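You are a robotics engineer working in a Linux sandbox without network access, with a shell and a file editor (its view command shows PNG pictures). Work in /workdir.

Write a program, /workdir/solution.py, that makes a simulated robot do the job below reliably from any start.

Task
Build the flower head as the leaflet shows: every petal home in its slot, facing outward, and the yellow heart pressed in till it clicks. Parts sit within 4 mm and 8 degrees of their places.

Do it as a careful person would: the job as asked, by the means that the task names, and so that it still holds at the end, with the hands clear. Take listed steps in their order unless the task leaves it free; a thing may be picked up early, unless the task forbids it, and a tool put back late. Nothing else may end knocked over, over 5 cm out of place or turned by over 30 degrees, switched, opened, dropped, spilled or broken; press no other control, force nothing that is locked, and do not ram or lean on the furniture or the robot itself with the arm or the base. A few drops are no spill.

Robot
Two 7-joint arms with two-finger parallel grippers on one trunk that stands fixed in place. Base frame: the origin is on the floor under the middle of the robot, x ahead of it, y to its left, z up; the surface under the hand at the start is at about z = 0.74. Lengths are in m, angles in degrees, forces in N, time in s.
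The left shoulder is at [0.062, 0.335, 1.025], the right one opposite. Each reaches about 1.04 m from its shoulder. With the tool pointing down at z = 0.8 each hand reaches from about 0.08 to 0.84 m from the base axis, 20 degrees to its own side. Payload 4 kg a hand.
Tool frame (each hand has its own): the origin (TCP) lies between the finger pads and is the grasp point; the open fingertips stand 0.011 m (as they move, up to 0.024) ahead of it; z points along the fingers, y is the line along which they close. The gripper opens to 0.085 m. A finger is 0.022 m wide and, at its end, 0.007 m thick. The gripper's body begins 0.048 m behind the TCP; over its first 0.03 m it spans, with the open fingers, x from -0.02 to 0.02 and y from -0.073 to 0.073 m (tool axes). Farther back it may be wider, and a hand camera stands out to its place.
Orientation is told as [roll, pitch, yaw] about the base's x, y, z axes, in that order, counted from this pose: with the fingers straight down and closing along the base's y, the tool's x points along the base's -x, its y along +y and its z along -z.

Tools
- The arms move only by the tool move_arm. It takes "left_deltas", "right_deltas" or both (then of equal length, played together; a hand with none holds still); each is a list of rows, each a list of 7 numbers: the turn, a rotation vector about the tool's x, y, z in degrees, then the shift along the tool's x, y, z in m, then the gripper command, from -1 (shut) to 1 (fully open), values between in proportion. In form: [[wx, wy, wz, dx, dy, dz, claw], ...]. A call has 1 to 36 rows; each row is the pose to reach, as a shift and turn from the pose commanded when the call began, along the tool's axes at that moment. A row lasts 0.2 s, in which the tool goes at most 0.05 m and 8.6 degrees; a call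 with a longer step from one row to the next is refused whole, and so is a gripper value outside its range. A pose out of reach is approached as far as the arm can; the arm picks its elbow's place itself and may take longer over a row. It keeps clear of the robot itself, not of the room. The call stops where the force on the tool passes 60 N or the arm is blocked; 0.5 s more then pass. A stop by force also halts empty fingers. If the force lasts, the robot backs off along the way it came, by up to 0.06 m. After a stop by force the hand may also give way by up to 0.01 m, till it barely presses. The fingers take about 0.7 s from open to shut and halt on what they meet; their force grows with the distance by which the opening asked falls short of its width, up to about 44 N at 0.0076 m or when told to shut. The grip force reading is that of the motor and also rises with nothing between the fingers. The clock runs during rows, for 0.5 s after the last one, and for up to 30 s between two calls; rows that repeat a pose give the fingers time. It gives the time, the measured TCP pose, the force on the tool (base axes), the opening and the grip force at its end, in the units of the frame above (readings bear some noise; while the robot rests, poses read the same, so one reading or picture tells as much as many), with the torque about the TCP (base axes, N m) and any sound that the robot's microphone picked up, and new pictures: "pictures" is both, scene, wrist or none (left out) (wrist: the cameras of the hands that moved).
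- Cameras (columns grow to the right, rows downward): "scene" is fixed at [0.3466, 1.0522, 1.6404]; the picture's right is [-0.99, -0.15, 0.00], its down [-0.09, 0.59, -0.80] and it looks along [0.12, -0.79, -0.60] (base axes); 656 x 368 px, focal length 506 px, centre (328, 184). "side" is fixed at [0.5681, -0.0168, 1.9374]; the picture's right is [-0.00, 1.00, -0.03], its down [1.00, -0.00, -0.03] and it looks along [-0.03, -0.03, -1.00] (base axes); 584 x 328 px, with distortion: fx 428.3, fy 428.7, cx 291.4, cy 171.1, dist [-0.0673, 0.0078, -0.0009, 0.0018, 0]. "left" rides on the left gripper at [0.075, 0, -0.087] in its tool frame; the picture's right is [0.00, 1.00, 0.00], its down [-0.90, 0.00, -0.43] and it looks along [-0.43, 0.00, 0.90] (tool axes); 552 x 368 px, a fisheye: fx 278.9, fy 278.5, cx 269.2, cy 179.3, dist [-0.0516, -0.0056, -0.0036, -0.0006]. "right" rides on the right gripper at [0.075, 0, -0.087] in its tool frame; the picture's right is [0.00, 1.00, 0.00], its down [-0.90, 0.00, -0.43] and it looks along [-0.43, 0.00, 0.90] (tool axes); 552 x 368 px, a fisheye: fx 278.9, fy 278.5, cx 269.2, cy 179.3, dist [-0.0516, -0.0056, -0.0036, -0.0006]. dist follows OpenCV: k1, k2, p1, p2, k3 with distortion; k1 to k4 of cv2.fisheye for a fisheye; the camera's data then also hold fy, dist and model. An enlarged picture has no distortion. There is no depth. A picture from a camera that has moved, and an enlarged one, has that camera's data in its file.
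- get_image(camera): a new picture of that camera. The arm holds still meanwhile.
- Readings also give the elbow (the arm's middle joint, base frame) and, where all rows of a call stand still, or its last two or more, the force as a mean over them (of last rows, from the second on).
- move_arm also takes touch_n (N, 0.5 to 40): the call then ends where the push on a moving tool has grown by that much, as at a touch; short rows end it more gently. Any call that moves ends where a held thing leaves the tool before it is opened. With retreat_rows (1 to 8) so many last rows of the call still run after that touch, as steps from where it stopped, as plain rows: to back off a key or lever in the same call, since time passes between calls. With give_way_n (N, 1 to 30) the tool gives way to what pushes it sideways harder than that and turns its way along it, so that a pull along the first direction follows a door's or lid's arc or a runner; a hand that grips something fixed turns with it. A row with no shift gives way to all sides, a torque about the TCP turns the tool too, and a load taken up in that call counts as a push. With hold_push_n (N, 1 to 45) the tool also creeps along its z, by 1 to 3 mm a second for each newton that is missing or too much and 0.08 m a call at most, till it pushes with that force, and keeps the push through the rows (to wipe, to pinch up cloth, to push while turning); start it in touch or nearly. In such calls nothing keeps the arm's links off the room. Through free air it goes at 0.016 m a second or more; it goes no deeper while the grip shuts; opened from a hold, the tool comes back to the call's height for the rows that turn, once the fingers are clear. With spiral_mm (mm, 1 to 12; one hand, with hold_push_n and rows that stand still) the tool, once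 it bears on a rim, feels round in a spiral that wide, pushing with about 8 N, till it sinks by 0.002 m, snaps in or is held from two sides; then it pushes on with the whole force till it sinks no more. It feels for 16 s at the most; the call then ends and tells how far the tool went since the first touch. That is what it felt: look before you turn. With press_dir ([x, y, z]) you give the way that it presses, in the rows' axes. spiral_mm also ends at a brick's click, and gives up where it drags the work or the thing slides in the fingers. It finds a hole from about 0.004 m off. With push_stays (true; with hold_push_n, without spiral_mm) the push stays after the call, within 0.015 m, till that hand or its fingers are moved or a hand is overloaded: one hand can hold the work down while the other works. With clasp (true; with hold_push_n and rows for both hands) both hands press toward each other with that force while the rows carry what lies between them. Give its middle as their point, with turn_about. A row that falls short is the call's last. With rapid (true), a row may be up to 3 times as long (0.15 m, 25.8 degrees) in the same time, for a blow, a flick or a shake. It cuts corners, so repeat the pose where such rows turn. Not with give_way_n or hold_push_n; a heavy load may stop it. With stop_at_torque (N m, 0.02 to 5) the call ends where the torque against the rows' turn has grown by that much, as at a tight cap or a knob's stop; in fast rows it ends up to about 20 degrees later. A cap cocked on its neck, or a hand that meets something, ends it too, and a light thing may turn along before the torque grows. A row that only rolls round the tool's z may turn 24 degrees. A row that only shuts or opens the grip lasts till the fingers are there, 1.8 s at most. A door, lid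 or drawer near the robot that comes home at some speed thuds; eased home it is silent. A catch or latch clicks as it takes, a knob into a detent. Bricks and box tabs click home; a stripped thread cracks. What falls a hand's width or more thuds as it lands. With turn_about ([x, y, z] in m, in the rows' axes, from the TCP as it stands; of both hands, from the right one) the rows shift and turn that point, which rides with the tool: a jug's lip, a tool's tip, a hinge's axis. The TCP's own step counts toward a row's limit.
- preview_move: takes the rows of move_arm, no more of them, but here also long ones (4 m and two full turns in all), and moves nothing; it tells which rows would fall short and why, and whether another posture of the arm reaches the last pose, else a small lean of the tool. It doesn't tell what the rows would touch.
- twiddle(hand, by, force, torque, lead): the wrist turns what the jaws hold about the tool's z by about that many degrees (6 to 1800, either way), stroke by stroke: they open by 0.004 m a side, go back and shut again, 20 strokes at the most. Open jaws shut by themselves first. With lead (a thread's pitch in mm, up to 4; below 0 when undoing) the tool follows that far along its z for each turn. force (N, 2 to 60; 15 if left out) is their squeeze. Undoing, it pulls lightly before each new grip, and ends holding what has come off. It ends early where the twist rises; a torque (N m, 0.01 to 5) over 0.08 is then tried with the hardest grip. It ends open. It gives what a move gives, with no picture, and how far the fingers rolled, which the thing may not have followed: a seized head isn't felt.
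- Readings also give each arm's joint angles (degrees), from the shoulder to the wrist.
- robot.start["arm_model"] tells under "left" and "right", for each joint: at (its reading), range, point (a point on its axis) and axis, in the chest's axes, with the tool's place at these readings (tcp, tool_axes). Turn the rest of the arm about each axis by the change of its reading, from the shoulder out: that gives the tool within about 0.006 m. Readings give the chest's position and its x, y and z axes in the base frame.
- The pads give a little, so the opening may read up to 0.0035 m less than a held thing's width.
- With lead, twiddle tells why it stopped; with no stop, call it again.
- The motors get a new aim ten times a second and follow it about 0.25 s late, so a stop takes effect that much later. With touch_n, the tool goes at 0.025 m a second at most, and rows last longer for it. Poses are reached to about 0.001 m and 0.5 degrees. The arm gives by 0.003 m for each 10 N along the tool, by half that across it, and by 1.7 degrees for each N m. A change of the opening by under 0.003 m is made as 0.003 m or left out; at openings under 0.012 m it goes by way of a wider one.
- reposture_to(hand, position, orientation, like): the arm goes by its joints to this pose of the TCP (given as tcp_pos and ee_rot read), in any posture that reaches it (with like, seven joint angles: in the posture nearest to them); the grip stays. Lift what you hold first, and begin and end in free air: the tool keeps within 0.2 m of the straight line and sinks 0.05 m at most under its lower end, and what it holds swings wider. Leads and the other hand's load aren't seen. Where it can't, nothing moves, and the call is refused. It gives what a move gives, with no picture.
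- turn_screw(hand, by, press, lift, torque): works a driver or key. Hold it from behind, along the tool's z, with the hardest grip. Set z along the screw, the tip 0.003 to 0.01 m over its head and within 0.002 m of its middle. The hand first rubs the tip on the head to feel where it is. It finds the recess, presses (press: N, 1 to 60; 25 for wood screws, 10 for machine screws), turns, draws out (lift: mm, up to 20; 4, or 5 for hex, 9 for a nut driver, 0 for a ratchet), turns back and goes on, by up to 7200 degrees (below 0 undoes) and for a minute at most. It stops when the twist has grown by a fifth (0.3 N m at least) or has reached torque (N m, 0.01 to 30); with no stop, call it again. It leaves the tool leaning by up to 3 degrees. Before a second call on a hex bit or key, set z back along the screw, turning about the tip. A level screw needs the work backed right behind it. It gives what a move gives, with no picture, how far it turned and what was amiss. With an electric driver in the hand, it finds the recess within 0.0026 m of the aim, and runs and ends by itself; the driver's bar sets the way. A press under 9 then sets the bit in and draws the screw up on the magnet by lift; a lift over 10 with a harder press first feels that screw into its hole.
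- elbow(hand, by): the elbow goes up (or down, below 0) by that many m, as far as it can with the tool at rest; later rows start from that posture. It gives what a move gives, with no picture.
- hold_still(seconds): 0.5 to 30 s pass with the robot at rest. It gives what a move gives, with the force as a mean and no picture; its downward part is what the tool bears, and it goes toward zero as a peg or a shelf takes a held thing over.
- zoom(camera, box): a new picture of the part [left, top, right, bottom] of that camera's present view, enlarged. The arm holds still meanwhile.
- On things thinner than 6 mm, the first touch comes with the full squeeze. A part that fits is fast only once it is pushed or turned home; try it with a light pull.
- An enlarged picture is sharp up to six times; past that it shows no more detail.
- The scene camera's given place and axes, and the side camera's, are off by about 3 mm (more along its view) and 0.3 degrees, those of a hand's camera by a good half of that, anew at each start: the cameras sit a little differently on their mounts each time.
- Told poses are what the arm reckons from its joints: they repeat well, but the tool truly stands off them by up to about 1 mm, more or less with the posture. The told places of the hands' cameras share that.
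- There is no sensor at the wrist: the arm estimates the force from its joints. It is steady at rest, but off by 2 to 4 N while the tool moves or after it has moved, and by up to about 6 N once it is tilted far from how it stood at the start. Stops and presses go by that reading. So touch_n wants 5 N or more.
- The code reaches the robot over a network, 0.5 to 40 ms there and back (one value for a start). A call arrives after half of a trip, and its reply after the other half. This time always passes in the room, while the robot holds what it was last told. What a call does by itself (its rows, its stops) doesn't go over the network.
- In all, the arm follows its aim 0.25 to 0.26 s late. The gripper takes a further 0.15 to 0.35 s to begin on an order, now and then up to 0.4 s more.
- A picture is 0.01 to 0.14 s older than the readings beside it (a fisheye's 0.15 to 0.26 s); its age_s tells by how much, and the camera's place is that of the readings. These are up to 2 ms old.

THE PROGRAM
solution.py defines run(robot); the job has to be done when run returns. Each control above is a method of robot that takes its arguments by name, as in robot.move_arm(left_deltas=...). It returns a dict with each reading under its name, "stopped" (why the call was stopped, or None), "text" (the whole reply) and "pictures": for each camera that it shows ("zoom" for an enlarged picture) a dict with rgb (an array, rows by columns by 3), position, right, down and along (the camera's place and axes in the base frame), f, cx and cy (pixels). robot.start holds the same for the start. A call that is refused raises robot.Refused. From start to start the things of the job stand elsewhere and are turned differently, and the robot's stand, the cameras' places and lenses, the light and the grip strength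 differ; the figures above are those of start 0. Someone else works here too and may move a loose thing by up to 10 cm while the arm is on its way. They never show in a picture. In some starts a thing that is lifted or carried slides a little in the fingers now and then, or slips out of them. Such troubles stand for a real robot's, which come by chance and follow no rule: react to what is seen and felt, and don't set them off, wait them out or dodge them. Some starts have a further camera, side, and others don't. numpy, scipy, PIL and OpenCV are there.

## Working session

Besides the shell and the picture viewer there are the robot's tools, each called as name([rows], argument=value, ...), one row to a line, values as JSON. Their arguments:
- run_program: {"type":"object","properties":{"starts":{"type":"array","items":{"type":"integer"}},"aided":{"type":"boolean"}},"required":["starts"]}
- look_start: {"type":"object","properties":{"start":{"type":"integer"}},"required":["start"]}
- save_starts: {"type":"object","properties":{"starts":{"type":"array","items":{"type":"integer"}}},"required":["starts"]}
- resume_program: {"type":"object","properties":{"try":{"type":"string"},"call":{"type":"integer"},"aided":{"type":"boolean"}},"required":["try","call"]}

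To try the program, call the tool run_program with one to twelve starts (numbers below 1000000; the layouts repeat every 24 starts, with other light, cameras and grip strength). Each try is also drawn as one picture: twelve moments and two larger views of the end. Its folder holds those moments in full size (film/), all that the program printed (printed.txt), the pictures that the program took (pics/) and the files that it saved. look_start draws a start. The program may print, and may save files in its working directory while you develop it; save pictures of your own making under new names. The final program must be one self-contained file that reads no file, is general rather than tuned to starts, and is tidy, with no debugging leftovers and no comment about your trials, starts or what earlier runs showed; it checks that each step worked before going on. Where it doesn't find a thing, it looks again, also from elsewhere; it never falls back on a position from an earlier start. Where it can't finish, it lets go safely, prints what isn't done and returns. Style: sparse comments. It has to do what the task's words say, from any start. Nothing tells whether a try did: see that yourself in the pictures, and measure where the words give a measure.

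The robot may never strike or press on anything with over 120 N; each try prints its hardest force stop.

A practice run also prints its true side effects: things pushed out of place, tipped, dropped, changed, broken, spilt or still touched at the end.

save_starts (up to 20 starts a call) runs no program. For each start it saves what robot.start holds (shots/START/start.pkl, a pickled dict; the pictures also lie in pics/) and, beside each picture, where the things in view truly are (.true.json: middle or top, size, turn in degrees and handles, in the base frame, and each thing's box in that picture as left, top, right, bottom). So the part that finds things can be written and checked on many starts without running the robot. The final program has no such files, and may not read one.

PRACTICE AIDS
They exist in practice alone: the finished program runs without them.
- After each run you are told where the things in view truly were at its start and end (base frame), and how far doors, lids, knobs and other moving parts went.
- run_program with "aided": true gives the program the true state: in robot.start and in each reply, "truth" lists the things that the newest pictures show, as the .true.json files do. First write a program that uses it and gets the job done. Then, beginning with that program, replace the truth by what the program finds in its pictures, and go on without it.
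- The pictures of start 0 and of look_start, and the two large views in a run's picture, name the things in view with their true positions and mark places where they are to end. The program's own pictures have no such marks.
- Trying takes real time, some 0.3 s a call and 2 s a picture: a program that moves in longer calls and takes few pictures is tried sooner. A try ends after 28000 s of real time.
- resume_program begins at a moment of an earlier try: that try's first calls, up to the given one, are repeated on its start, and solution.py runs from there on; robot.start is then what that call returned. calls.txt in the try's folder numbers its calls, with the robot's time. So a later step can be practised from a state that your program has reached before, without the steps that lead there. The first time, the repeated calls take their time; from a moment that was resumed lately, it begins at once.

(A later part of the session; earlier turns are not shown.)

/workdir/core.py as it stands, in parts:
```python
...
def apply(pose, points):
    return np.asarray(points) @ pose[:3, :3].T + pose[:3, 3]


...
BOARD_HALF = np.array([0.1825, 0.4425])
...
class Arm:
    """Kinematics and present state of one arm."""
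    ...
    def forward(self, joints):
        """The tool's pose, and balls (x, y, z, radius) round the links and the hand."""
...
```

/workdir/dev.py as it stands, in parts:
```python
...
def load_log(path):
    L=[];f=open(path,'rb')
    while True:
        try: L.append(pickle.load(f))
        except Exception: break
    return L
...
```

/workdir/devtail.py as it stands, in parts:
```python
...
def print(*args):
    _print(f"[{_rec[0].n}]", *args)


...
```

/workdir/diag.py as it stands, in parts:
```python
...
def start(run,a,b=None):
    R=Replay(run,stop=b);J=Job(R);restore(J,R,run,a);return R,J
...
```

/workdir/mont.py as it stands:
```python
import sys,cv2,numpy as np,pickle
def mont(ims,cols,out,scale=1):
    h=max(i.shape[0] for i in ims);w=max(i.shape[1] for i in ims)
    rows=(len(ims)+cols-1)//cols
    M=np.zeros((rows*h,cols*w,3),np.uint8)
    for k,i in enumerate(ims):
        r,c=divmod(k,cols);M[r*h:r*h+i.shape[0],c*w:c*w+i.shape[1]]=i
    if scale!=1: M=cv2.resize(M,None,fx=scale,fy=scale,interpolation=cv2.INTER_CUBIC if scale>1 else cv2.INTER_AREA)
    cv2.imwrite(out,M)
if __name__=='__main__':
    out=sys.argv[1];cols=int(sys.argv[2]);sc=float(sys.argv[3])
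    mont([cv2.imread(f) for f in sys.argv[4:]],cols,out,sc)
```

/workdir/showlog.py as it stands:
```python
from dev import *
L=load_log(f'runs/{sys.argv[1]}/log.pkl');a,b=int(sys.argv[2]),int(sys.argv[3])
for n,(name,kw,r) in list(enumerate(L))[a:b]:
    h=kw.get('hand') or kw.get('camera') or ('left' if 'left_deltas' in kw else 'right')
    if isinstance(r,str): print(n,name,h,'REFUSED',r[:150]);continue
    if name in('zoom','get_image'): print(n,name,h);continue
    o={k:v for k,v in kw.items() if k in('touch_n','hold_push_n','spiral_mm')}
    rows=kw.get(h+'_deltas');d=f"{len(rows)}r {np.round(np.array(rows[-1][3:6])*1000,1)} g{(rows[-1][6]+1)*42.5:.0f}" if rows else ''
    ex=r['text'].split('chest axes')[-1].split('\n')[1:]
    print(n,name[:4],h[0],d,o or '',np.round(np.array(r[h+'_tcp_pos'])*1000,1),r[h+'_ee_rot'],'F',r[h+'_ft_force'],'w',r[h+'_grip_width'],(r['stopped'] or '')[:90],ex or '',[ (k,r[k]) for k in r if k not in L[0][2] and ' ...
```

run_program(starts=[0,6,11,32,34])

```text
start 0: the program ran to its end; ended at 1661 s after 773 calls; force stops 0; side effects: none; picture: runs/021_start0/film.png
truly, at the start (base frame, m): flower hub middle [0.575, -0.05, 0.792], turned -90.0 degrees; large flower petal middle [0.441, 0.33, 0.774], turned -90.0 degrees; large flower petal middle [0.554, 0.33, 0.774], turned -90.0 degrees; large flower petal middle [0.723, 0.351, 0.749], turned -87.0 degrees; large flower petal middle [0.441, 0.236, 0.774], turned -90.0 degrees; large flower petal middle [0.554, 0.236, 0.774], turned -90.0 degrees; large flower petal middle [0.667, 0.236, 0.774], turned -90.0 degrees; large flower petal middle [0.668, 0.142, 0.774], turned -90.0 degrees; medium flower petal middle [0.58, -0.261, 0.783], turned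 -90.0 degrees; medium flower petal middle [0.58, -0.35, 0.783], turned -90.0 degrees; medium flower petal middle [0.58, -0.439, 0.783], turned -90.0 degrees; medium flower petal middle [0.68, -0.261, 0.783], turned -90.0 degrees; medium flower petal middle [0.68, -0.35, 0.783], turned -90.0 degrees; medium flower petal middle [0.68, -0.439, 0.783], turned -90.0 degrees; small flower petal middle [0.404, -0.045, 0.749], turned -163.0 degrees; small flower petal middle [0.493, -0.343, 0.79], turned -90.0 degrees
truly, at the end (base frame, m): flower hub middle [0.569, -0.051, 0.792], turned -90.0 degrees; large flower petal middle [0.472, -0.051, 0.833], turned -180.0 degrees; large flower petal middle [0.656, -0.008, 0.833], turned 26.0 degrees; large flower petal middle [0.508, 0.025, 0.833], turned 129.0 degrees; large flower petal middle [0.59, 0.044, 0.833], turned 77.0 degrees; large flower petal middle [0.509, -0.127, 0.833], turned -128.0 degrees; large flower petal middle [0.591, -0.145, 0.833], turned -77.0 degrees; large flower petal middle [0.657, -0.092, 0.833], turned -25.0 degrees; medium flower petal middle [0.506, -0.088, 0.849], turned -150.0 degrees; medium flower petal middle [0.57, -0.124, 0.849], turned -90.0 degrees; medium flower petal middle [0.633, -0.087, 0.849], turned -30.0 degrees; medium flower petal middle [0.505, -0.014, 0.849], turned 150.0 degrees; medium flower petal middle [0.632, -0.013, 0.849], turned 30.0 degrees; medium flower petal middle [0.569, 0.023, 0.849], turned 90.0 degrees; small flower petal middle [0.555, -0.006, 0.861], turned 108.0 degrees; small flower petal middle [0.607, -0.078, 0.861], turned -36.0 degrees
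0. ]
[379] in [ 0.5 -0.3  5.8] press [ 0.5 -0.4  0.1] 
[383] PICK right medium petal True block -10 0 12 [7.5 0.  1.5] 2.1 True
[398] hover (0.3, 0.4) 0.92 129.0 [ 1.4  0.   1.  -0.6 -0.   0. ]
[403] in [-0.1 -0.2  4.9] press [-0.1  0.1 -0.1] 
[407] PICK right medium petal True block -10 0 12 [7.5 0.  1.5] 2.1 True
[419] Setback: a part slipped out of the fingers.
[460] found Counter({2: 5, 1: 2, 3: 1}) [(3, [423.0, -190.0, 772.0]), (2, [450.0, -256.0, 770.0]), (1, [584.0, 21.0, 861.0]), (2, [373.0, -363.0, 754.0]), (2, [506.0, 169.0, 759.0]), (2, [495.0, -542.0, 752.0])]
[460] PICK left medium petal False block 0 0 40 [7.5 0.  0. ] 2.9 True
[477] hover (0.3, 0.4) 0.94 72.0 [-0.9  0.   0.7 -0.8  0.3 -0.2]
[482] in [-0.2 -0.6  5.3] press [ 0.1 -0.5  0.1] 
[486] PICK right medium petal True block -10 0 12 [7.5 0.  1.5] 2.6 True
[505] hover (0.3, 0.4) 0.96 128.0 [-0.1 -0.1 -4.1  1.   3.8  0.3]
[510] in [0.4 0.1 4.8] press [ 0.6  0.1 -0.2] 
[525] PICK left small petal False block 0 0 61 [7.5 0.  4.5] 2.2 True
[544] hover (0.3, 0.4) 0.82 62.0 [ 0.9 -0.  -0.1 -0.2  0.2 -0.2]
[549] in [0.9 0.3 5.9] press [ 1.  -0.  -0.3] 
[553] PICK right small petal True block 0 0 3 [7.5 0.  4.5] 0.9 True
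[572] hover (0.3, 0.4) 0.97 30.0 [ 0.5  0.  -0.5  0.  -0.9 -0. ]
[577] in [0.3 0.2 4.7] press [ 0.1 -0.  -0. ] 
[581] PICK right small petal False block 20 4 48 [6. 0. 0.] 6.2 True
[596] hover (0.3, 0.4) 0.91 100.0 [ 1.2 -0.1 -0.2 -1.2  0.4  0.7]
[601] in [ 0.1 -0.2  6.1] press [ 0.3 -0.3 -0.4] 
[605] PICK right small petal False block 60 0 8 [9.  0.  7.5] 7.6 False
[636] laid [ 1.2 -0.5 -0.9  0.  -2.2  0.3]
[636] PICK left small petal False block 10 0 52 [6. 0. 3.] 3.5 True
[655] hover (0.3, 0.4) 0.94 121.0 [-1.3 -0.1 -0.7 -0.  -0.  -0.5]
[660] in [0.1 0.7 5. ] press [ 0.2  0.8 -0.4] 
[664] PICK left small petal False block 60 8 10 [0. 0. 0.] 9.7 False
[694] laid [ 2.3 -0.7  0.9 -0.7 -2.2  0.6]
[694] PICK left small petal False block 0 0 62 [7.5 0.  3. ] 3.7 True
[711] hover (0.3, 0.4) 0.91 105.0 [ 0.8  0.  -0.7  0.3 -0.2  0.4]
[716] in [0.  0.1 5.6] press [ 0.1 -0.1 -0.1] 
[731] PICK right heart False head 20 0 59 [ 0.   0.  -1.5] 1.9 True
[750] hover (0.3, 0.4) 0.91 155.0 [ 4.5 -2.6  1.3 -3.8 -3.6 -4.4]
[754] heart in [0.4 0.1 5.7] 885.661454751777
[755] press 17 887.1  True
[756] press 25 885.7 snap True
[760]     (3, 0) 1 0.78 [-0.2 -0.1  0.2 -0.1  0.9 31.3]
[771]     (3, 0) 3 0.55 [-0.1  0.   1.   0.   0.4 27. ]
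[771] The flower head is built.
cpu 105 calls 773 refused 1

start 6: the program ran to its end; ended at 1348 s after 690 calls; force stops 0; side effects: none; picture: runs/021_start6/film.png
truly, at the start (base frame, m): flower hub middle [0.483, 0.104, 0.792], turned -134.0 degrees; large flower petal middle [0.397, 0.481, 0.774], turned -90.0 degrees; large flower petal middle [0.51, 0.481, 0.774], turned -90.0 degrees; large flower petal middle [0.623, 0.481, 0.774], turned -90.0 degrees; large flower petal middle [0.397, 0.387, 0.774], turned -90.0 degrees; large flower petal middle [0.51, 0.387, 0.774], turned -90.0 degrees; large flower petal middle [0.623, 0.387, 0.774], turned -90.0 degrees; large flower petal middle [0.785, 0.373, 0.744], turned -3.0 degrees; medium flower petal middle [0.535, -0.11, 0.783], turned -90.0 degrees; medium flower petal middle [0.535, -0.199, 0.783], turned -90.0 degrees; medium flower petal middle [0.535, -0.288, 0.783], turned -90.0 degrees; medium flower petal middle [0.753, -0.255, 0.742], turned -97.0 degrees; medium flower petal middle [0.635, -0.199, 0.783], turned -90.0 degrees; medium flower petal middle [0.635, -0.288, 0.783], turned -90.0 degrees; small flower petal middle [0.448, -0.112, 0.79], turned -90.0 degrees; small flower petal middle [0.33, -0.319, 0.747], turned -101.0 degrees
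truly, at the end (base frame, m): flower hub middle [0.481, 0.099, 0.792], turned -135.0 degrees; large flower petal middle [0.514, 0.008, 0.833], turned -71.0 degrees; large flower petal middle [0.43, 0.017, 0.833], turned -122.0 degrees; large flower petal middle [0.573, 0.067, 0.833], turned -19.0 degrees; large flower petal middle [0.563, 0.151, 0.833], turned 32.0 degrees; large flower petal middle [0.385, 0.088, 0.833], turned -173.0 degrees; large flower petal middle [0.412, 0.168, 0.833], turned 135.0 degrees; large flower petal middle [0.492, 0.196, 0.833], turned 84.0 degrees; medium flower petal middle [0.552, 0.08, 0.849], turned -15.0 degrees; medium flower petal middle [0.5, 0.028, 0.849], turned -75.0 degrees; medium flower petal middle [0.429, 0.047, 0.849], turned -135.0 degrees; medium flower petal middle [0.533, 0.151, 0.849], turned 45.0 degrees; medium flower petal middle [0.41, 0.118, 0.849], turned 165.0 degrees; medium flower petal middle [0.462, 0.17, 0.849], turned 105.0 degrees; small flower petal middle [0.488, 0.053, 0.861], turned -81.0 degrees; small flower petal middle [0.448, 0.132, 0.861], turned 135.0 degrees
-0.4] 
[311] PICK right medium petal True block -10 0 12 [7.5 0.  1.5] 2.1 True
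[326] hover (0.3, 0.4) 1.0 60.0 [-0.3 -0.   0.6  0.   0.6  0. ]
[331] in [0.1 0.3 5. ] press [0.2 0.2 0.1] 
[335] PICK right medium petal True block -10 0 12 [7.5 0.  1.5] 2.1 True
[352] hover (0.3, 0.4) 0.94 93.0 [ 0.5  0.   0.3  0.3 -0.1 -0. ]
[357] in [0.1 0.2 5.3] press [-0.   0.4 -0.1] 
[361] PICK right medium petal True block -10 0 12 [7.5 0.  1.5] 2.1 True
[379] hover (0.3, 0.4) 0.82 84.0 [-0.4  0.   0.9 -0.1  1.1  0.3]
[384] in [0.6 0.7 6. ] press [ 0.5 -0.  -0.1] 
[388] PICK right medium petal True block -10 0 12 [7.5 0.  1.5] 2.4 True
[403] hover (0.3, 0.4) 0.92 130.0 [-0.6  0.   0.5 -0.4  0.2 -0.4]
[408] in [0.5 0.1 4. ] press [ 0.5  0.  -0.7] 
[412] PICK right medium petal False block 45 4 4 [-7.5  0.   7.5] 6.8 False
[444] laid [-1.6  0.1 -1.1  0.2 -0.   0.1]
[444] PICK left medium petal False block 0 0 47 [7.5 0.  0. ] 3.2 True
[461] hover (0.3, 0.4) 0.91 94.0 [ 0.1 -0.   0.9  0.4  0.3  0.2]
[466] in [-0.  -0.1  5.2] press [ 0.2 -0.4 -0. ] 
[479] PICK right small petal False block 10 0 57 [6. 0. 3.] 3.6 True
[498] hover (0.3, 0.4) 0.83 91.0 [ 0.4 -0.  -0.4  0.7 -0.2  0.4]
[503] in [0.7 0.4 5.2] press [ 0.8  0.5 -0.3] 
[507] PICK right small petal True block 0 0 3 [7.5 0.  4.5] 0.9 True
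[522] hover (0.3, 0.4) 1.0 26.0 [-0.5  0.  -0.3  0.  -0.6 -0. ]
[527] in [0.  0.4 4.3] press [ 0.7  0.6 -0.3] 
[531] PICK right small petal True block 0 0 3 [7.5 0.  4.5] 2.1 True
[546] hover (0.3, 0.4) 0.97 94.0 [ 0.1  0.  -0.5  0.6 -0.5  0.1]
[551] in [0.2 0.5 4.6] press [0.3 0.5 0. ] 
[555] PICK right small petal False block 20 0 48 [6. 0. 0.] 4.9 True
[574] hover (0.3, 0.4) 0.95 106.0 [ 0.5  0.2 -0.  -0.  -0.5  0.7]
[579] in [ 0.1 -0.4  4.1] press [ 0.  -0.4 -0.8] 
[583] PICK left small petal False block 15 28 45 [-7.5  0.   0. ] 15.7 False
[617] laid [ 0.7 -0.6 -1.7  0.8 -2.1 -0.1]
[617] PICK left small petal False block 10 0 52 [6. 0. 3.] 3.5 True
[634] hover (0.3, 0.4) 0.87 92.0 [ 0.1  0.  -0.7  0.1  0.1  0.3]
[639] in [-0.   0.4  5.7] press [ 0.1  0.4 -0.2] 
[652] PICK left heart False head 20 0 61 [ 0.   0.  -1.5] 2.4 True
[667] hover (0.3, 0.4) 0.98 163.0 [-0.2  1.3  0.   0.4 -0.3 -0.4]
[671] heart in [-0.2 -0.4  5.7] 886.9099049011912
[672] press 17 888.1  True
[673] press 25 886.6 snap True
[677]     (3, 0) 1 0.68 [  -0.    -0.     0.1    0.1    0.2 -119.8]
[686]     (3, 0) 3 0.52 [-0.2  0.   1.1  0.1  0.5 -5.1]
[686] The flower head is built.
cpu 72 calls 690 refused 2

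start 11: the program ran to its end; ended at 1404 s after 678 calls; force stops 0; side effects: none; picture: runs/021_start11/film.png
truly, at the start (base frame, m): flower hub middle [0.418, 0.061, 0.792], turned -82.0 degrees; large flower petal middle [0.387, 0.448, 0.748], turned -19.0 degrees; large flower petal middle [0.51, 0.381, 0.774], turned -90.0 degrees; large flower petal middle [0.623, 0.381, 0.774], turned -90.0 degrees; large flower petal middle [0.397, 0.287, 0.774], turned -90.0 degrees; large flower petal middle [0.51, 0.287, 0.774], turned -90.0 degrees; large flower petal middle [0.623, 0.287, 0.774], turned -90.0 degrees; large flower petal middle [0.623, 0.193, 0.774], turned -90.0 degrees; medium flower petal middle [0.535, -0.21, 0.783], turned -90.0 degrees; medium flower petal middle [0.535, -0.299, 0.783], turned -90.0 degrees; medium flower petal middle [0.535, -0.388, 0.783], turned -90.0 degrees; medium flower petal middle [0.635, -0.21, 0.783], turned -90.0 degrees; medium flower petal middle [0.635, -0.299, 0.783], turned -90.0 degrees; medium flower petal middle [0.635, -0.388, 0.783], turned -90.0 degrees; small flower petal middle [0.371, -0.07, 0.751], turned 75.0 degrees; small flower petal middle [0.481, -0.242, 0.755], turned -48.0 degrees
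truly, at the end (base frame, m): flower hub middle [0.418, 0.062, 0.792], turned -81.0 degrees; large flower petal middle [0.426, 0.159, 0.833], turned 86.0 degrees; large flower petal middle [0.454, -0.028, 0.833], turned -68.0 degrees; large flower petal middle [0.511, 0.034, 0.833], turned -17.0 degrees; large flower petal middle [0.498, 0.117, 0.833], turned 34.0 degrees; large flower petal middle [0.37, -0.022, 0.833], turned -120.0 degrees; large flower petal middle [0.322, 0.048, 0.833], turned -171.0 degrees; large flower petal middle [0.347, 0.128, 0.833], turned 137.0 degrees; medium flower petal middle [0.487, 0.035, 0.849], turned -21.0 degrees; medium flower petal middle [0.476, 0.108, 0.849], turned 39.0 degrees; medium flower petal middle [0.429, -0.011, 0.849], turned -81.0 degrees; medium flower petal middle [0.361, 0.016, 0.849], turned -141.0 degrees; medium flower petal middle [0.35, 0.089, 0.849], turned 159.0 degrees; medium flower petal middle [0.407, 0.135, 0.849], turned 99.0 degrees; small flower petal middle [0.451, 0.095, 0.861], turned 45.0 degrees; small flower petal middle [0.397, 0.103, 0.861], turned 117.0 degrees
0.  1.5] 2.1 True
[322] hover (0.3, 0.4) 0.97 91.0 [-0.4  0.1  1.4 -0.  -0.1  0.3]
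[327] in [-0.4  0.3  4.6] press [-0.2  0.5  0.3] 
[331] PICK right medium petal True block -10 0 13 [7.5 0.  1.5] 2.1 True
[346] hover (0.3, 0.4) 0.98 58.0 [ 0.2 -0.   0.4  0.6  0.3 -0.2]
[351] in [ 0.  -0.1  5.2] press [ 0.   0.1 -0.3] 
[355] PICK right medium petal True block -10 0 12 [7.5 0.  1.5] 2.1 True
[372] hover (0.3, 0.4) 0.95 80.0 [ 0.3  0.1  1.4 -0.3  0.5  0.1]
[377] in [ 0.  -0.1  5.2] press [0.1 0.1 0. ] 
[381] PICK right medium petal True block -10 0 12 [7.5 0.  1.5] 2.1 True
[396] hover (0.3, 0.4) 0.95 122.0 [-0.4  0.1  0.3 -0.1  0.9  0.1]
[401] in [ 0.1 -0.2  4.4] press [ 0.2 -0.3 -0.2] 
[405] PICK right medium petal True block -10 0 12 [7.5 0.  1.5] 2.1 True
[422] hover (0.3, 0.4) 0.94 137.0 [-0.1  0.1  0.2 -0.5 -0.2  0.3]
[427] in [0.1 0.4 4.7] press [-0.   0.4 -0.4] 
[431] PICK right medium petal True block -10 0 12 [ 7.5  0.  -3. ] 4.5 True
[448] hover (0.3, 0.4) 0.96 116.0 [ 0.2 -0.1  0.6 -0.7 -0.3  0.3]
[453] in [-0.   0.   5.7] press [-0.  -0.3  0.1] 
[466] PICK right small petal False block 10 0 57 [6. 0. 3.] 3.1 True
[481] hover (0.3, 0.4) 0.94 99.0 [ 0.4  0.   0.4 -0.7 -0.1  0.1]
[486] in [0.5 0.4 5.1] press [0.4 0.3 0.2] 
[490] PICK left small petal False block 0 0 62 [7.5 0.  4.5] 2.5 True
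[511] hover (0.3, 0.4) 0.83 60.0 [ 0.5 -0.   0.5  0.2  0.   0.3]
[516] in [-0.6 -0.2  5.1] press [-0.5 -0.4 -0.4] 
[520] PICK right small petal False block 0 0 62 [7.5 0.  6. ] 3.4 True
[539] hover (0.3, 0.4) 0.93 55.0 [ 1.5  0.   1.3  0.1 -0.3  0.2]
[544] in [-0.1  0.2  6.4] press [-0.   0.2 -0.2] 
[548] PICK right small petal False block 0 0 57 [9.  0.  1.5] 6.8 True
[564] hover (0.3, 0.4) 0.84 34.0 [ 0.8  0.  -0.1  0.2 -4.3  0. ]
[569] in [-0.4 -0.6  4.6] press [ 0.1 -0.2 -0.7] 
[573] PICK right small petal False block 60 0 32 [0. 0. 0.] 7.3 False
[602] laid [ 1.8  0.3 -0.7 -0.  -2.1  0.5]
[602] PICK right small petal False block 0 0 62 [7.5 0.  4.5] 3.4 True
[619] hover (0.3, 0.4) 0.81 99.0 [ 1.4  0.  -0.1 -0.3 -0.1  0. ]
[624] in [0.4 0.1 5.8] press [ 0.5  0.3 -0.3] 
[637] PICK left heart False head 20 0 60 [ 0.   0.  -1.5] 1.6 True
[656] hover (0.3, 0.4) 0.99 158.0 [ 0.8 -0.4  0.6 -0.2 -0.2  7.3]
[660] heart in [-0.2 -0.1  4.1] 885.760694279387
[661] press 17 885.7 snap True
[665]     (3, 0) 1 0.68 [  0.4  -0.1  -0.6  -0.2   0.  104. ]
[674]     (3, 0) 3 0.56 [ -0.2   0.2   0.9   0.2   0.5 -24.9]
[674] The flower head is built.
cpu 93 calls 678 refused 2

start 32: the program ran to its end; ended at 1712 s after 834 calls; force stops 0; side effects: none; picture: runs/021_start32/film.png
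truly, at the start (base frame, m): flower hub middle [0.522, -0.005, 0.792], turned -15.0 degrees; large flower petal middle [0.497, 0.436, 0.774], turned -90.0 degrees; large flower petal middle [0.61, 0.436, 0.774], turned -90.0 degrees; large flower petal middle [0.723, 0.435, 0.774], turned -90.0 degrees; large flower petal middle [0.496, 0.342, 0.774], turned -90.0 degrees; large flower petal middle [0.609, 0.342, 0.774], turned -90.0 degrees; large flower petal middle [0.722, 0.341, 0.774], turned -90.0 degrees; large flower petal middle [0.721, 0.247, 0.774], turned -90.0 degrees; medium flower petal middle [0.631, -0.156, 0.783], turned -90.0 degrees; medium flower petal middle [0.63, -0.245, 0.783], turned -90.0 degrees; medium flower petal middle [0.63, -0.334, 0.783], turned -90.0 degrees; medium flower petal middle [0.731, -0.157, 0.783], turned -90.0 degrees; medium flower petal middle [0.73, -0.246, 0.783], turned -90.0 degrees; medium flower petal middle [0.778, -0.359, 0.743], turned 63.0 degrees; small flower petal middle [0.544, -0.157, 0.79], turned -90.0 degrees; small flower petal middle [0.543, -0.237, 0.79], turned -90.0 degrees
truly, at the end (base frame, m): flower hub middle [0.521, -0.005, 0.792], turned -14.0 degrees; large flower petal middle [0.583, 0.07, 0.833], turned 50.0 degrees; large flower petal middle [0.432, -0.045, 0.833], turned -156.0 degrees; large flower petal middle [0.618, -0.007, 0.833], turned -1.0 degrees; large flower petal middle [0.501, 0.09, 0.833], turned 101.0 degrees; large flower petal middle [0.434, 0.04, 0.833], turned 153.0 degrees; large flower petal middle [0.497, -0.099, 0.833], turned -104.0 degrees; large flower petal middle [0.58, -0.082, 0.833], turned -53.0 degrees; medium flower petal middle [0.541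, -0.075, 0.849], turned -74.0 degrees; medium flower petal middle [0.592, -0.023, 0.849], turned -14.0 degrees; medium flower petal middle [0.47, -0.058, 0.849], turned -134.0 degrees; medium flower petal middle [0.449, 0.013, 0.849], turned 166.0 degrees; medium flower petal middle [0.501, 0.066, 0.849], turned 106.0 degrees; medium flower petal middle [0.572, 0.048, 0.849], turned 46.0 degrees; small flower petal middle [0.56, -0.029, 0.861], turned -32.0 degrees; small flower petal middle [0.503, 0.038, 0.861], turned 112.0 degrees
(0.3, 0.4) 0.78 76.0 [ 1.   0.   1.2 -0.2 -0.2  0.4]
[422] in [0.1 0.4 4.8] press [0.4 0.8 0.4] 
[426] PICK right medium petal True block -10 0 12 [7.5 0.  1.5] 2.1 True
[441] hover (0.3, 0.4) 0.93 126.0 [-0.4  0.   0.  -0.5  0.1  0.3]
[446] in [0.6 0.2 4.5] press [ 0.5  0.2 -0.6] 
[450] PICK right medium petal False block 75 0 29 [-4.5  0.   1.5] 10.8 False
[481] laid [-8.2 -0.1 -8.6  0.  -0.1  0.2]
[481] PICK right medium petal False block 0 0 47 [7.5 0.  0. ] 3.8 True
[492] Setback: a part slipped out of the fingers.
[533] found Counter({2: 4, 3: 1, 1: 1}) [(3, [514.0, 214.0, 770.0]), (1, [630.0, 197.0, 763.0]), (2, [468.0, -363.0, 757.0]), (2, [709.0, 33.0, 758.0])]
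[533] PICK right medium petal False block 0 0 47 [7.5 0.  0. ] 4.2 True
[552] hover (0.3, 0.4) 0.92 118.0 [ 1.2 -0.1 -2.8  0.4  2.6 -0. ]
[557] in [ 0.4 -0.1  4.7] press [ 0.4 -0.  -0.1] 
[572] PICK right small petal False block 0 0 62 [7.5 0.  4.5] 2.2 True
[590] hover (0.3, 0.4) 0.98 48.0 [ 0.7  0.   0.4  0.1  0.5 -0.2]
[595] in [0.3 0.1 4.7] press [ 0.3  0.2 -0.7] 
[599] PICK right small petal True block 0 0 3 [7.5 0.  1.5] 3.2 True
[614] hover (0.3, 0.4) 0.62 56.0 None
[622] hover (0.3, 0.4) 0.96 123.0 [-0.9  0.2  0.8 -0.6 -0.8  0.8]
[627] in [0.2 0.2 5.3] press [0.  0.2 0.1] 
[631] PICK right small petal True block 0 0 3 [ 7.5  0.  -1.5] 3.3 True
[646] hover (0.3, 0.4) 0.87 70.0 [ 0.8 -0.   0.2 -0.1 -0.6 -0.1]
[651] in [-0.  -0.1  5.8] press [0.3 0.1 0.4] 
[655] PICK left small petal False block 10 0 46 [7.5 0.  1.5] 4.8 True
[674] hover (0.3, 0.4) 0.93 70.0 [ 0.4 -0.  -0.4  0.6 -0.2  0.3]
[679] in [ 0.1 -0.3  4.7] press [-0.2 -0.7 -0.3] 
[683] Setback: no small petal to take.
[723] found Counter({3: 1, 2: 1}) [(3, [514.0, 214.0, 770.0]), (2, [456.0, -321.0, 776.0])]
[723] PICK right small petal False blade 0 0 48 [0. 0. 3.] 17.5 False
[755] laid [ 5.8 -0.7  7.7 -1.  -2.2  0.9]
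[755] PICK right small petal False block 10 4 52 [6. 0. 3.] 5.0 True
[774] hover (0.3, 0.4) 0.94 111.0 [ 0.7  0.   1.3 -0.5  0.2  0. ]
[779] in [0.6 0.7 6.6] press [0.5 0.6 0.4] 
[794] PICK right heart False head 20 4 59 [ 6.  0. -3.] 6.5 True
[811] hover (0.3, 0.4) 0.86 179.0 [ 1.6  1.8  0.1  2.2 -0.6  4.4]
[815] heart in [ 0.4 -0.1  4.7] 885.9341142381437
[816] press 17 887.4999999999999  True
[817] press 25 886.1 snap True
[821]     (3, 0) 1 0.66 [   0.2    0.1   -0.4    0.2    0.1 -115.2]
[832]     (3, 0) 3 0.57 [  0.1  -0.    1.1   0.1   0.2 -30. ]
[832] The flower head is built.
cpu 90 calls 834 refused 3

start 34: the program ran to its end; ended at 1532 s after 745 calls; force stops 0; side effects: none; picture: runs/021_start34/film.png
truly, at the start (base frame, m): flower hub middle [0.63, 0.05, 0.792], turned -90.0 degrees; large flower petal middle [0.497, 0.431, 0.774], turned -90.0 degrees; large flower petal middle [0.61, 0.431, 0.774], turned -90.0 degrees; large flower petal middle [0.723, 0.431, 0.774], turned -90.0 degrees; large flower petal middle [0.497, 0.337, 0.774], turned -90.0 degrees; large flower petal middle [0.61, 0.337, 0.774], turned -90.0 degrees; large flower petal middle [0.723, 0.337, 0.774], turned -90.0 degrees; large flower petal middle [0.723, 0.243, 0.774], turned -90.0 degrees; medium flower petal middle [0.635, -0.161, 0.783], turned -90.0 degrees; medium flower petal middle [0.635, -0.25, 0.783], turned -90.0 degrees; medium flower petal middle [0.635, -0.339, 0.783], turned -90.0 degrees; medium flower petal middle [0.735, -0.161, 0.783], turned -90.0 degrees; medium flower petal middle [0.735, -0.25, 0.783], turned -90.0 degrees; medium flower petal middle [0.735, -0.339, 0.783], turned -90.0 degrees; small flower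 petal middle [0.631, 0.206, 0.751], turned 45.0 degrees; small flower petal middle [0.409, -0.248, 0.764], turned -99.0 degrees
truly, at the end (base frame, m): flower hub middle [0.622, 0.043, 0.792], turned -91.0 degrees; large flower petal middle [0.563, 0.12, 0.833], turned 128.0 degrees; large flower petal middle [0.561, -0.032, 0.833], turned -129.0 degrees; large flower petal middle [0.642, -0.052, 0.833], turned -78.0 degrees; large flower petal middle [0.645, 0.138, 0.833], turned 76.0 degrees; large flower petal middle [0.525, 0.045, 0.833], turned 179.0 degrees; large flower petal middle [0.71, 0.084, 0.833], turned 25.0 degrees; large flower petal middle [0.709, 0.0, 0.833], turned -27.0 degrees; medium flower petal middle [0.621, -0.03, 0.849], turned -91.0 degrees; medium flower petal middle [0.558, 0.007, 0.849], turned -151.0 degrees; medium flower petal middle [0.559, 0.081, 0.849], turned 149.0 degrees; medium flower petal middle [0.623, 0.117, 0.849], turned 89.0 degrees; medium flower petal middle [0.685, 0.006, 0.849], turned -31.0 degrees; medium flower petal middle [0.686, 0.079, 0.849], turned 29.0 degrees; small flower petal middle [0.609, 0.088, 0.861], turned 107.0 degrees; small flower petal middle [0.66, 0.07, 0.861], turned 35.0 degrees
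) 0.9 138.0 [-0.5 -0.   1.3 -0.5  1.3  0.7]
[353] in [-0.2  0.8  5.5] press [-0.3  0.7  0.5] 
[357] PICK right medium petal True block -10 0 12 [7.5 0.  1.5] 2.1 True
[374] hover (0.3, 0.4) 0.91 127.0 [-0.8  0.1 -0.  -0.1  1.  -0. ]
[379] in [-0.1  0.2  5.9] press [-0.1  0.3 -0.2] 
[383] PICK right medium petal True block 10 4 9 [ 6.   0.  -1.5] 6.3 True
[406] hover (0.3, 0.4) 0.86 131.0 [-0.9 -0.1 -0.4 -1.6  0.4  0.5]
[411] in [ 0.3 -0.1  4.9] press [ 0.9 -0.1 -0.7] 
[415] PICK right medium petal True block 10 4 9 [ 6.   0.  -1.5] 5.7 True
[432] hover (0.3, 0.4) 0.89 80.0 [-0.3 -0.   1.3 -1.2  0.2 -0.3]
[437] in [-0.5  0.4  5.3] press [-0.3  0.9  0.3] 
[441] PICK right medium petal True block 10 0 8 [ 6.   0.  -1.5] 5.8 True
[456] hover (0.3, 0.4) 0.94 108.0 [ 0.3 -0.1  0.2 -0.8  0.6  0. ]
[461] in [-0.1  0.7  5.1] press [-0.1  0.3  0.1] 
[476] PICK right small petal False block 0 0 62 [7.5 0.  4.5] 2.6 True
[493] hover (0.3, 0.4) 0.94 105.0 [ 0.   0.   0.1 -0.1  0.2  0.2]
[498] in [-0.3  0.8  5.1] press [0.  1.  0.3] 
[502] PICK right small petal False block 10 0 52 [6.  0.  1.5] 3.5 True
[517] hover (0.3, 0.4) 0.93 46.0 [ 1.1 -0.  -0.1  0.  -0.5 -0. ]
[522] in [0.3 0.  4.7] press [ 0.3  0.3 -0.3] 
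[526] PICK left small petal False block 0 0 62 [7.5 0.  6. ] 3.3 True
[545] hover (0.3, 0.4) 0.81 56.0 [ 0.1 -0.   0.9  0.1  0.5  0.1]
[550] in [ 0.2 -0.7  6.2] press [ 0.4 -0.5  0. ] 
[554] PICK right small petal False block 90 0 6 [0. 0. 3.] 5.4 False
[584] laid [ 1.7 -0.2 -1.   0.3 -2.2  0.2]
[584] PICK right small petal False block 0 4 62 [7.5 0.  4.5] 4.4 True
[602] hover (0.3, 0.4) 0.72 61.0 [ 0.4  0.  -0.7 -0.  -0.3  0.2]
[607] in [ 0.3 -0.2  5.4] press [0.2 0.3 0.1] 
[611] PICK right small petal False blade 0 0 49 [0. 0. 3.] 15.5 False
[641] laid [ 4.7 -0.1  4.8 -0.2 -2.3  0.4]
[641] PICK right small petal False block 10 0 52 [6. 0. 3.] 4.2 True
[656] hover (0.3, 0.4) 0.96 67.0 [ 1.1 -0.   0.2  0.5  0.3  0.7]
[661] in [0.2 0.3 6.7] press [0.2 0.6 0.1] 
[676] PICK left heart False head 75 0 5 [ 0.  0. -3.] 1.9 False
[704] laid [ 1.4  0.1  3.9 -1.6 -0.1  0.3]
[704] PICK left heart False head 20 0 60 [ 3.   0.  -1.5] 2.0 True
[723] hover (0.3, 0.4) 0.99 172.0 [ 0.4  0.3 -0.3 -0.1 -0.   5.6]
[727] heart in [ 0.7 -0.4  4.4] 884.988474982543
[728] press 17 885.1 snap True
[732]     (3, 0) 1 0.69 [   0.1    0.    -0.3    0.2    0.1 -146.8]
[743]     (3, 0) 3 0.61 [ -0.2   0.4   1.1   0.7   1.  -75.4]
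[743] The flower head is built.
cpu 84 calls 745 refused 5
```

```bash
cd /workdir; cat > ends.py <<'E'
"""ends.py run... : the last two close-ups of each try"""
from dev import *
ims=[]
for run in sys.argv[1:]:
    P=sorted(glob.glob(f'runs/{run}/pics/*zoom*.png'),key=lambda p:int(''.join(c for c in os.path.basename(p).split('_')[0] if c.isdigit())))
    for p in P[-3::2]:
        im=cv2.resize(cv2.imread(p),(480,480),interpolation=cv2.INTER_AREA);cv2.putText(im,run,(4,20),0,.7,(255,255,255),2);ims.append(im)
mont(ims,4,'v/a.png',1)
E
ls runs/021_start0/pics | tail -4; python3 ends.py 021_start0 021_start6 021_start11 021_start32 021_start34; grep -h -E "Setback|NOT|NEAR|spiral|no hub|again" runs/021_*/printed.txt
```

```text
827_zoom.json
827_zoom.png
830_zoom.json
830_zoom.png
[419] Setback: a part slipped out of the fingers.
[492] Setback: a part slipped out of the fingers.
[683] Setback: no small petal to take.
```

View /workdir/v/a.png

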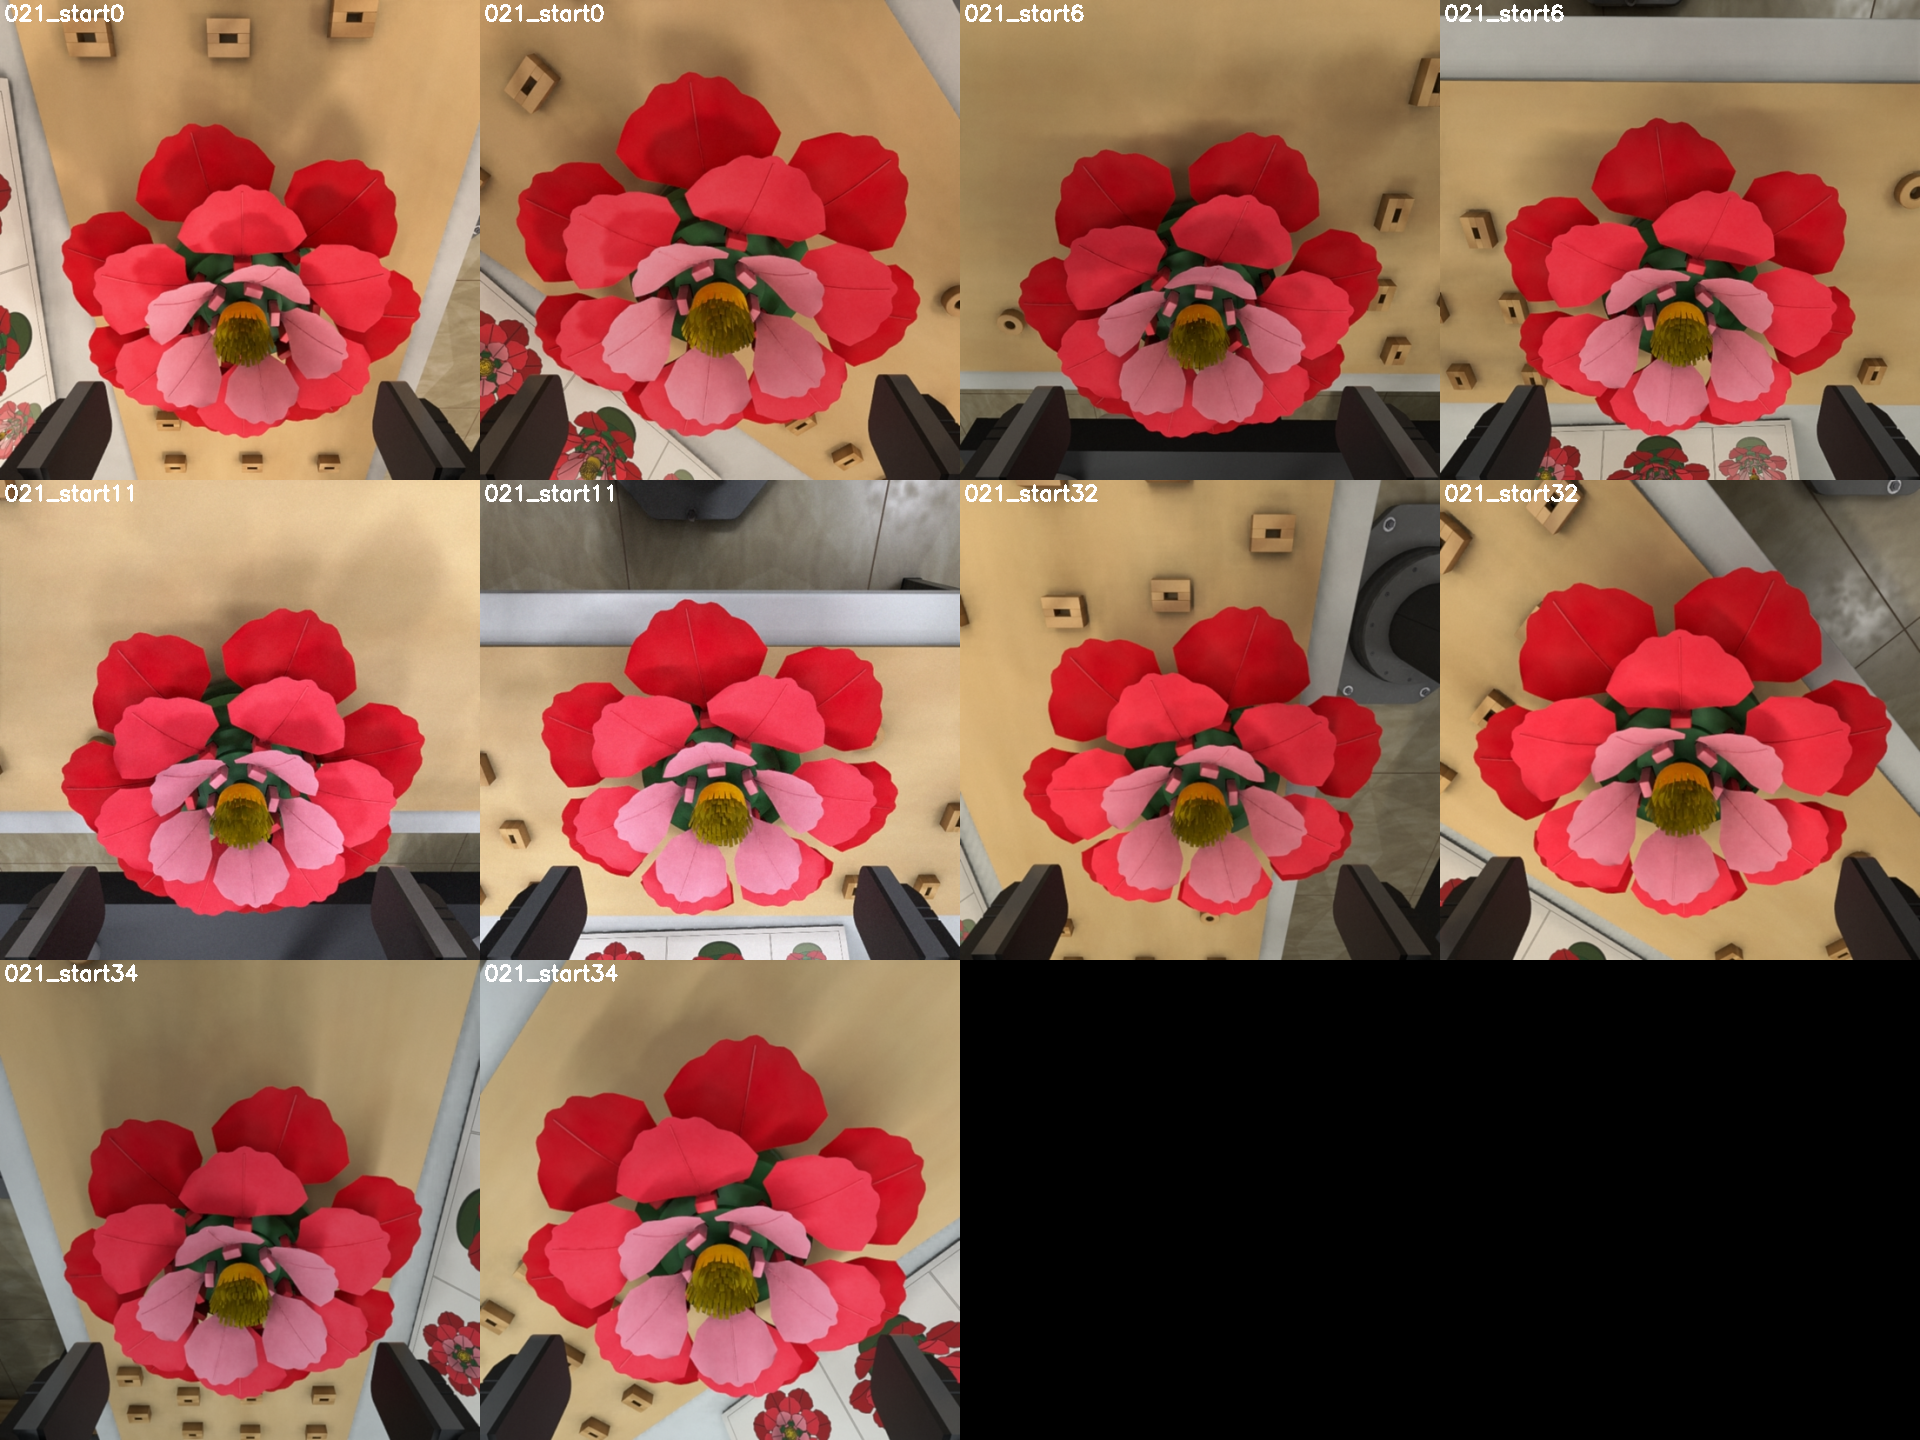

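```bash
cd /workdir; grep -H "slipped" runs/0{1,2}*/printed.txt | cut -c1-120; python3 showlog.py 021_start0 414 420 | cut -c1-400;  python3 showlog.py 021_start32 487 493 | cut -c1-400; cat > t24.py <<'E'
from diag import *
for run in sys.argv[1:]:
    L=load_log(f'runs/{run}/log.pkl');R,J=start(run,100);w=J.world;P=[];prev=L[0][2]
    arms=[Arm(h,L[0][2]) for h in('left','right')]
    for n,(name,kw,r) in enumerate(L[1:],1):
        if not isinstance(r,dict) or 'left_tcp_pos' not in r: continue
        for a in arms:
            h=a.name
            if r[h+'_gripper_force']>10 and .001<r[h+'_grip_width']<.05 and prev[h+'_gripper_force']>10:
                q0,q1=np.array(prev[h+'_joint angles']),np.array(r[h+'_joint angles'])
                pts=np.array([a.forward(q)[0][:3,3] for q in np.linspace(q0,q1,20)]) if name=='reposture_to' else np.linspace(prev[h+'_tcp_pos'],r[h+'_tcp_pos'],20)
                d=norm(np.diff(pts,axis=0),axis=1);l=apply(inv(w.board),pts[1:]);P.append(np.c_[l,d,np.full(19,n)])
        prev=r
    P=np.concatenate(P);D=P[:,3].sum();fx=P[:,0]+BOARD_HALF[0]
    print(run,'board x',w.board[0,3].round(2),'path',D.round(1),'share in front of the board by >0,3,6,10cm',[(P[fx<-m,3].sum()/D).round(3) for m in(0,.03,.06,.1)],'height>15,20,26,32',[(P[P[:,2]>m,3].sum()/D).round(2) for m in(.15,.2,.26,.32)],sorted(set(P[fx<-.03,4].astype(int).tolist())))
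E
python3 t24.py 021_start0 021_start6 021_start11 021_start32 021_start34 016_start3 016_start5 016_start10
```

```text
runs/014_start1/printed.txt:[486] Setback: a part slipped out of the fingers.
runs/015_start4/printed.txt:[660] Setback: a part slipped out of the fingers.
runs/015_start4/printed.txt:[975] Setback: a part slipped out of the fingers.
runs/016_start8/printed.txt:[74] Setback: a part slipped out of the fingers.
runs/021_start0/printed.txt:[419] Setback: a part slipped out of the fingers.
runs/021_start32/printed.txt:[492] Setback: a part slipped out of the fingers.
414 move r 9r [-0. -0. 40.] g29 {'touch_n': 9} [ 680.3 -314.   797.6] [-0.1, 11.7, -89.9] F [-2.3, -0.7, 2.3] w 0.0285   
415 move r 1r [-0.  0.  0.] g0  [ 679.9 -315.2  797.6] [-0.2, 11.6, -90.0] F [-2.7, 0.2, 1.6] w 0.0133   
416 move r 4r [  4.5   0.1 -21.5] g0  [ 680.7 -314.9  819.9] [-0.1, 11.7, -89.9] F [-0.7, -0.8, -0.7] w 0.0133   
417 move r 5r [ 13.6   0.2 -64.5] g0  [ 680.  -315.   885.2] [-0.1, 11.7, -89.9] F [-0.9, 1.1, -0.9] w 0.0133   
418 move r 2r [  9.1   0.1 -43.4] g0  [ 680.8 -314.9  930.1] [-0.1, 11.7, -89.9] F [-0.6, 0.1, -0.8] w 0.0133   
419 repo r   [596.4 -50.8 981.2] [0.4, 10.1, 117.4] F [-2.0, 0.0, 3.1] w 0.0 stopped (right hand): the held thing left the tool; the commanded pose is now the measured ['stopped (right hand): the held thing left the tool; the commanded pose is now the measured one'] [('stopped (right hand)', 'the held thing left the tool; the commanded pose is now the measured one')]
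487 move r 2r [ 0.4  0.2 15.5] g29  [637.4 198.1 816.4] [-0.1, 46.9, -179.6] F [1.3, 1.2, -0.4] w 0.0293   
488 move r 9r [ 0.  0. 40.] g29 {'touch_n': 9} [666.4 197.5 789.4] [-0.1, 46.9, -179.7] F [0.3, 1.3, 0.1] w 0.0293   
489 move r 1r [0. 0. 0.] g0  [666.7 198.7 789.3] [-0.1, 46.9, -179.7] F [0.8, 1.2, 0.1] w 0.0132   
490 move r 2r [ 5.8  0.  -5.5] g0  [666.5 198.2 797.2] [-0.1, 46.8, -179.7] F [-0.1, 1.1, -1.1] w 0.0132   
491 move r 6r [ 67.9   0.1 -63.7] g0  [666.4 198.1 890.8] [0.2, 46.9, -179.5] F [-1.3, 0.5, 1.2] w 0.0132   
492 move r 1r [ 28.8   0.1 -27. ] g0  [666.1 198.4 928.5] [0.6, 46.9, -179.2] F [0.0, -0.7, -0.3] w 0.0 stopped in row 1 (right hand): the held thing left the tool; the commanded pose is now the ['heard: thud', 'stopped in row 1 (right hand): the held thing left the tool; the commanded pose is now the measured one'] [('heard', 'thud'), ('stopped in row 1 (right hand)', 'the held thing left the too
021_start0 board x 0.55 path 15.1 share in front of the board by >0,3,6,10cm [np.float64(0.0), np.float64(0.0), np.float64(0.0), np.float64(0.0)] height>15,20,26,32 [np.float64(0.76), np.float64(0.49), np.float64(0.08), np.float64(0.0)] []
021_start6 board x 0.51 path 14.6 share in front of the board by >0,3,6,10cm [np.float64(0.0), np.float64(0.0), np.float64(0.0), np.float64(0.0)] height>15,20,26,32 [np.float64(0.77), np.float64(0.47), np.float64(0.07), np.float64(0.01)] []
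021_start11 board x 0.51 path 13.5 share in front of the board by >0,3,6,10cm [np.float64(0.0), np.float64(0.0), np.float64(0.0), np.float64(0.0)] height>15,20,26,32 [np.float64(0.74), np.float64(0.39), np.float64(0.0), np.float64(0.0)] []
021_start32 board x 0.61 path 15.3 share in front of the board by >0,3,6,10cm [np.float64(0.0), np.float64(0.0), np.float64(0.0), np.float64(0.0)] height>15,20,26,32 [np.float64(0.77), np.float64(0.47), np.float64(0.05), np.float64(0.0)] []
021_start34 board x 0.61 path 13.7 share in front of the board by >0,3,6,10cm [np.float64(0.027), np.float64(0.0), np.float64(0.0), np.float64(0.0)] height>15,20,26,32 [np.float64(0.72), np.float64(0.4), np.float64(0.0), np.float64(0.0)] []
016_start3 board x 0.66 path 13.6 share in front of the board by >0,3,6,10cm [np.float64(0.0), np.float64(0.0), np.float64(0.0), np.float64(0.0)] height>15,20,26,32 [np.float64(0.75), np.float64(0.39), np.float64(0.02), np.float64(0.0)] []
016_start5 board x 0.49 path 12.5 share in front of the board by >0,3,6,10cm [np.float64(0.0), np.float64(0.0), np.float64(0.0), np.float64(0.0)] height>15,20,26,32 [np.float64(0.76), np.float64(0.43), np.float64(0.0), np.float64(0.0)] []
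016_start10 board x 0.61 path 13.5 share in front of the board by >0,3,6,10cm [np.float64(0.014), np.float64(0.0), np.float64(0.0), np.float64(0.0)] height>15,20,26,32 [np.float64(0.73), np.float64(0.41), np.float64(0.0), np.float64(0.0)] []
```

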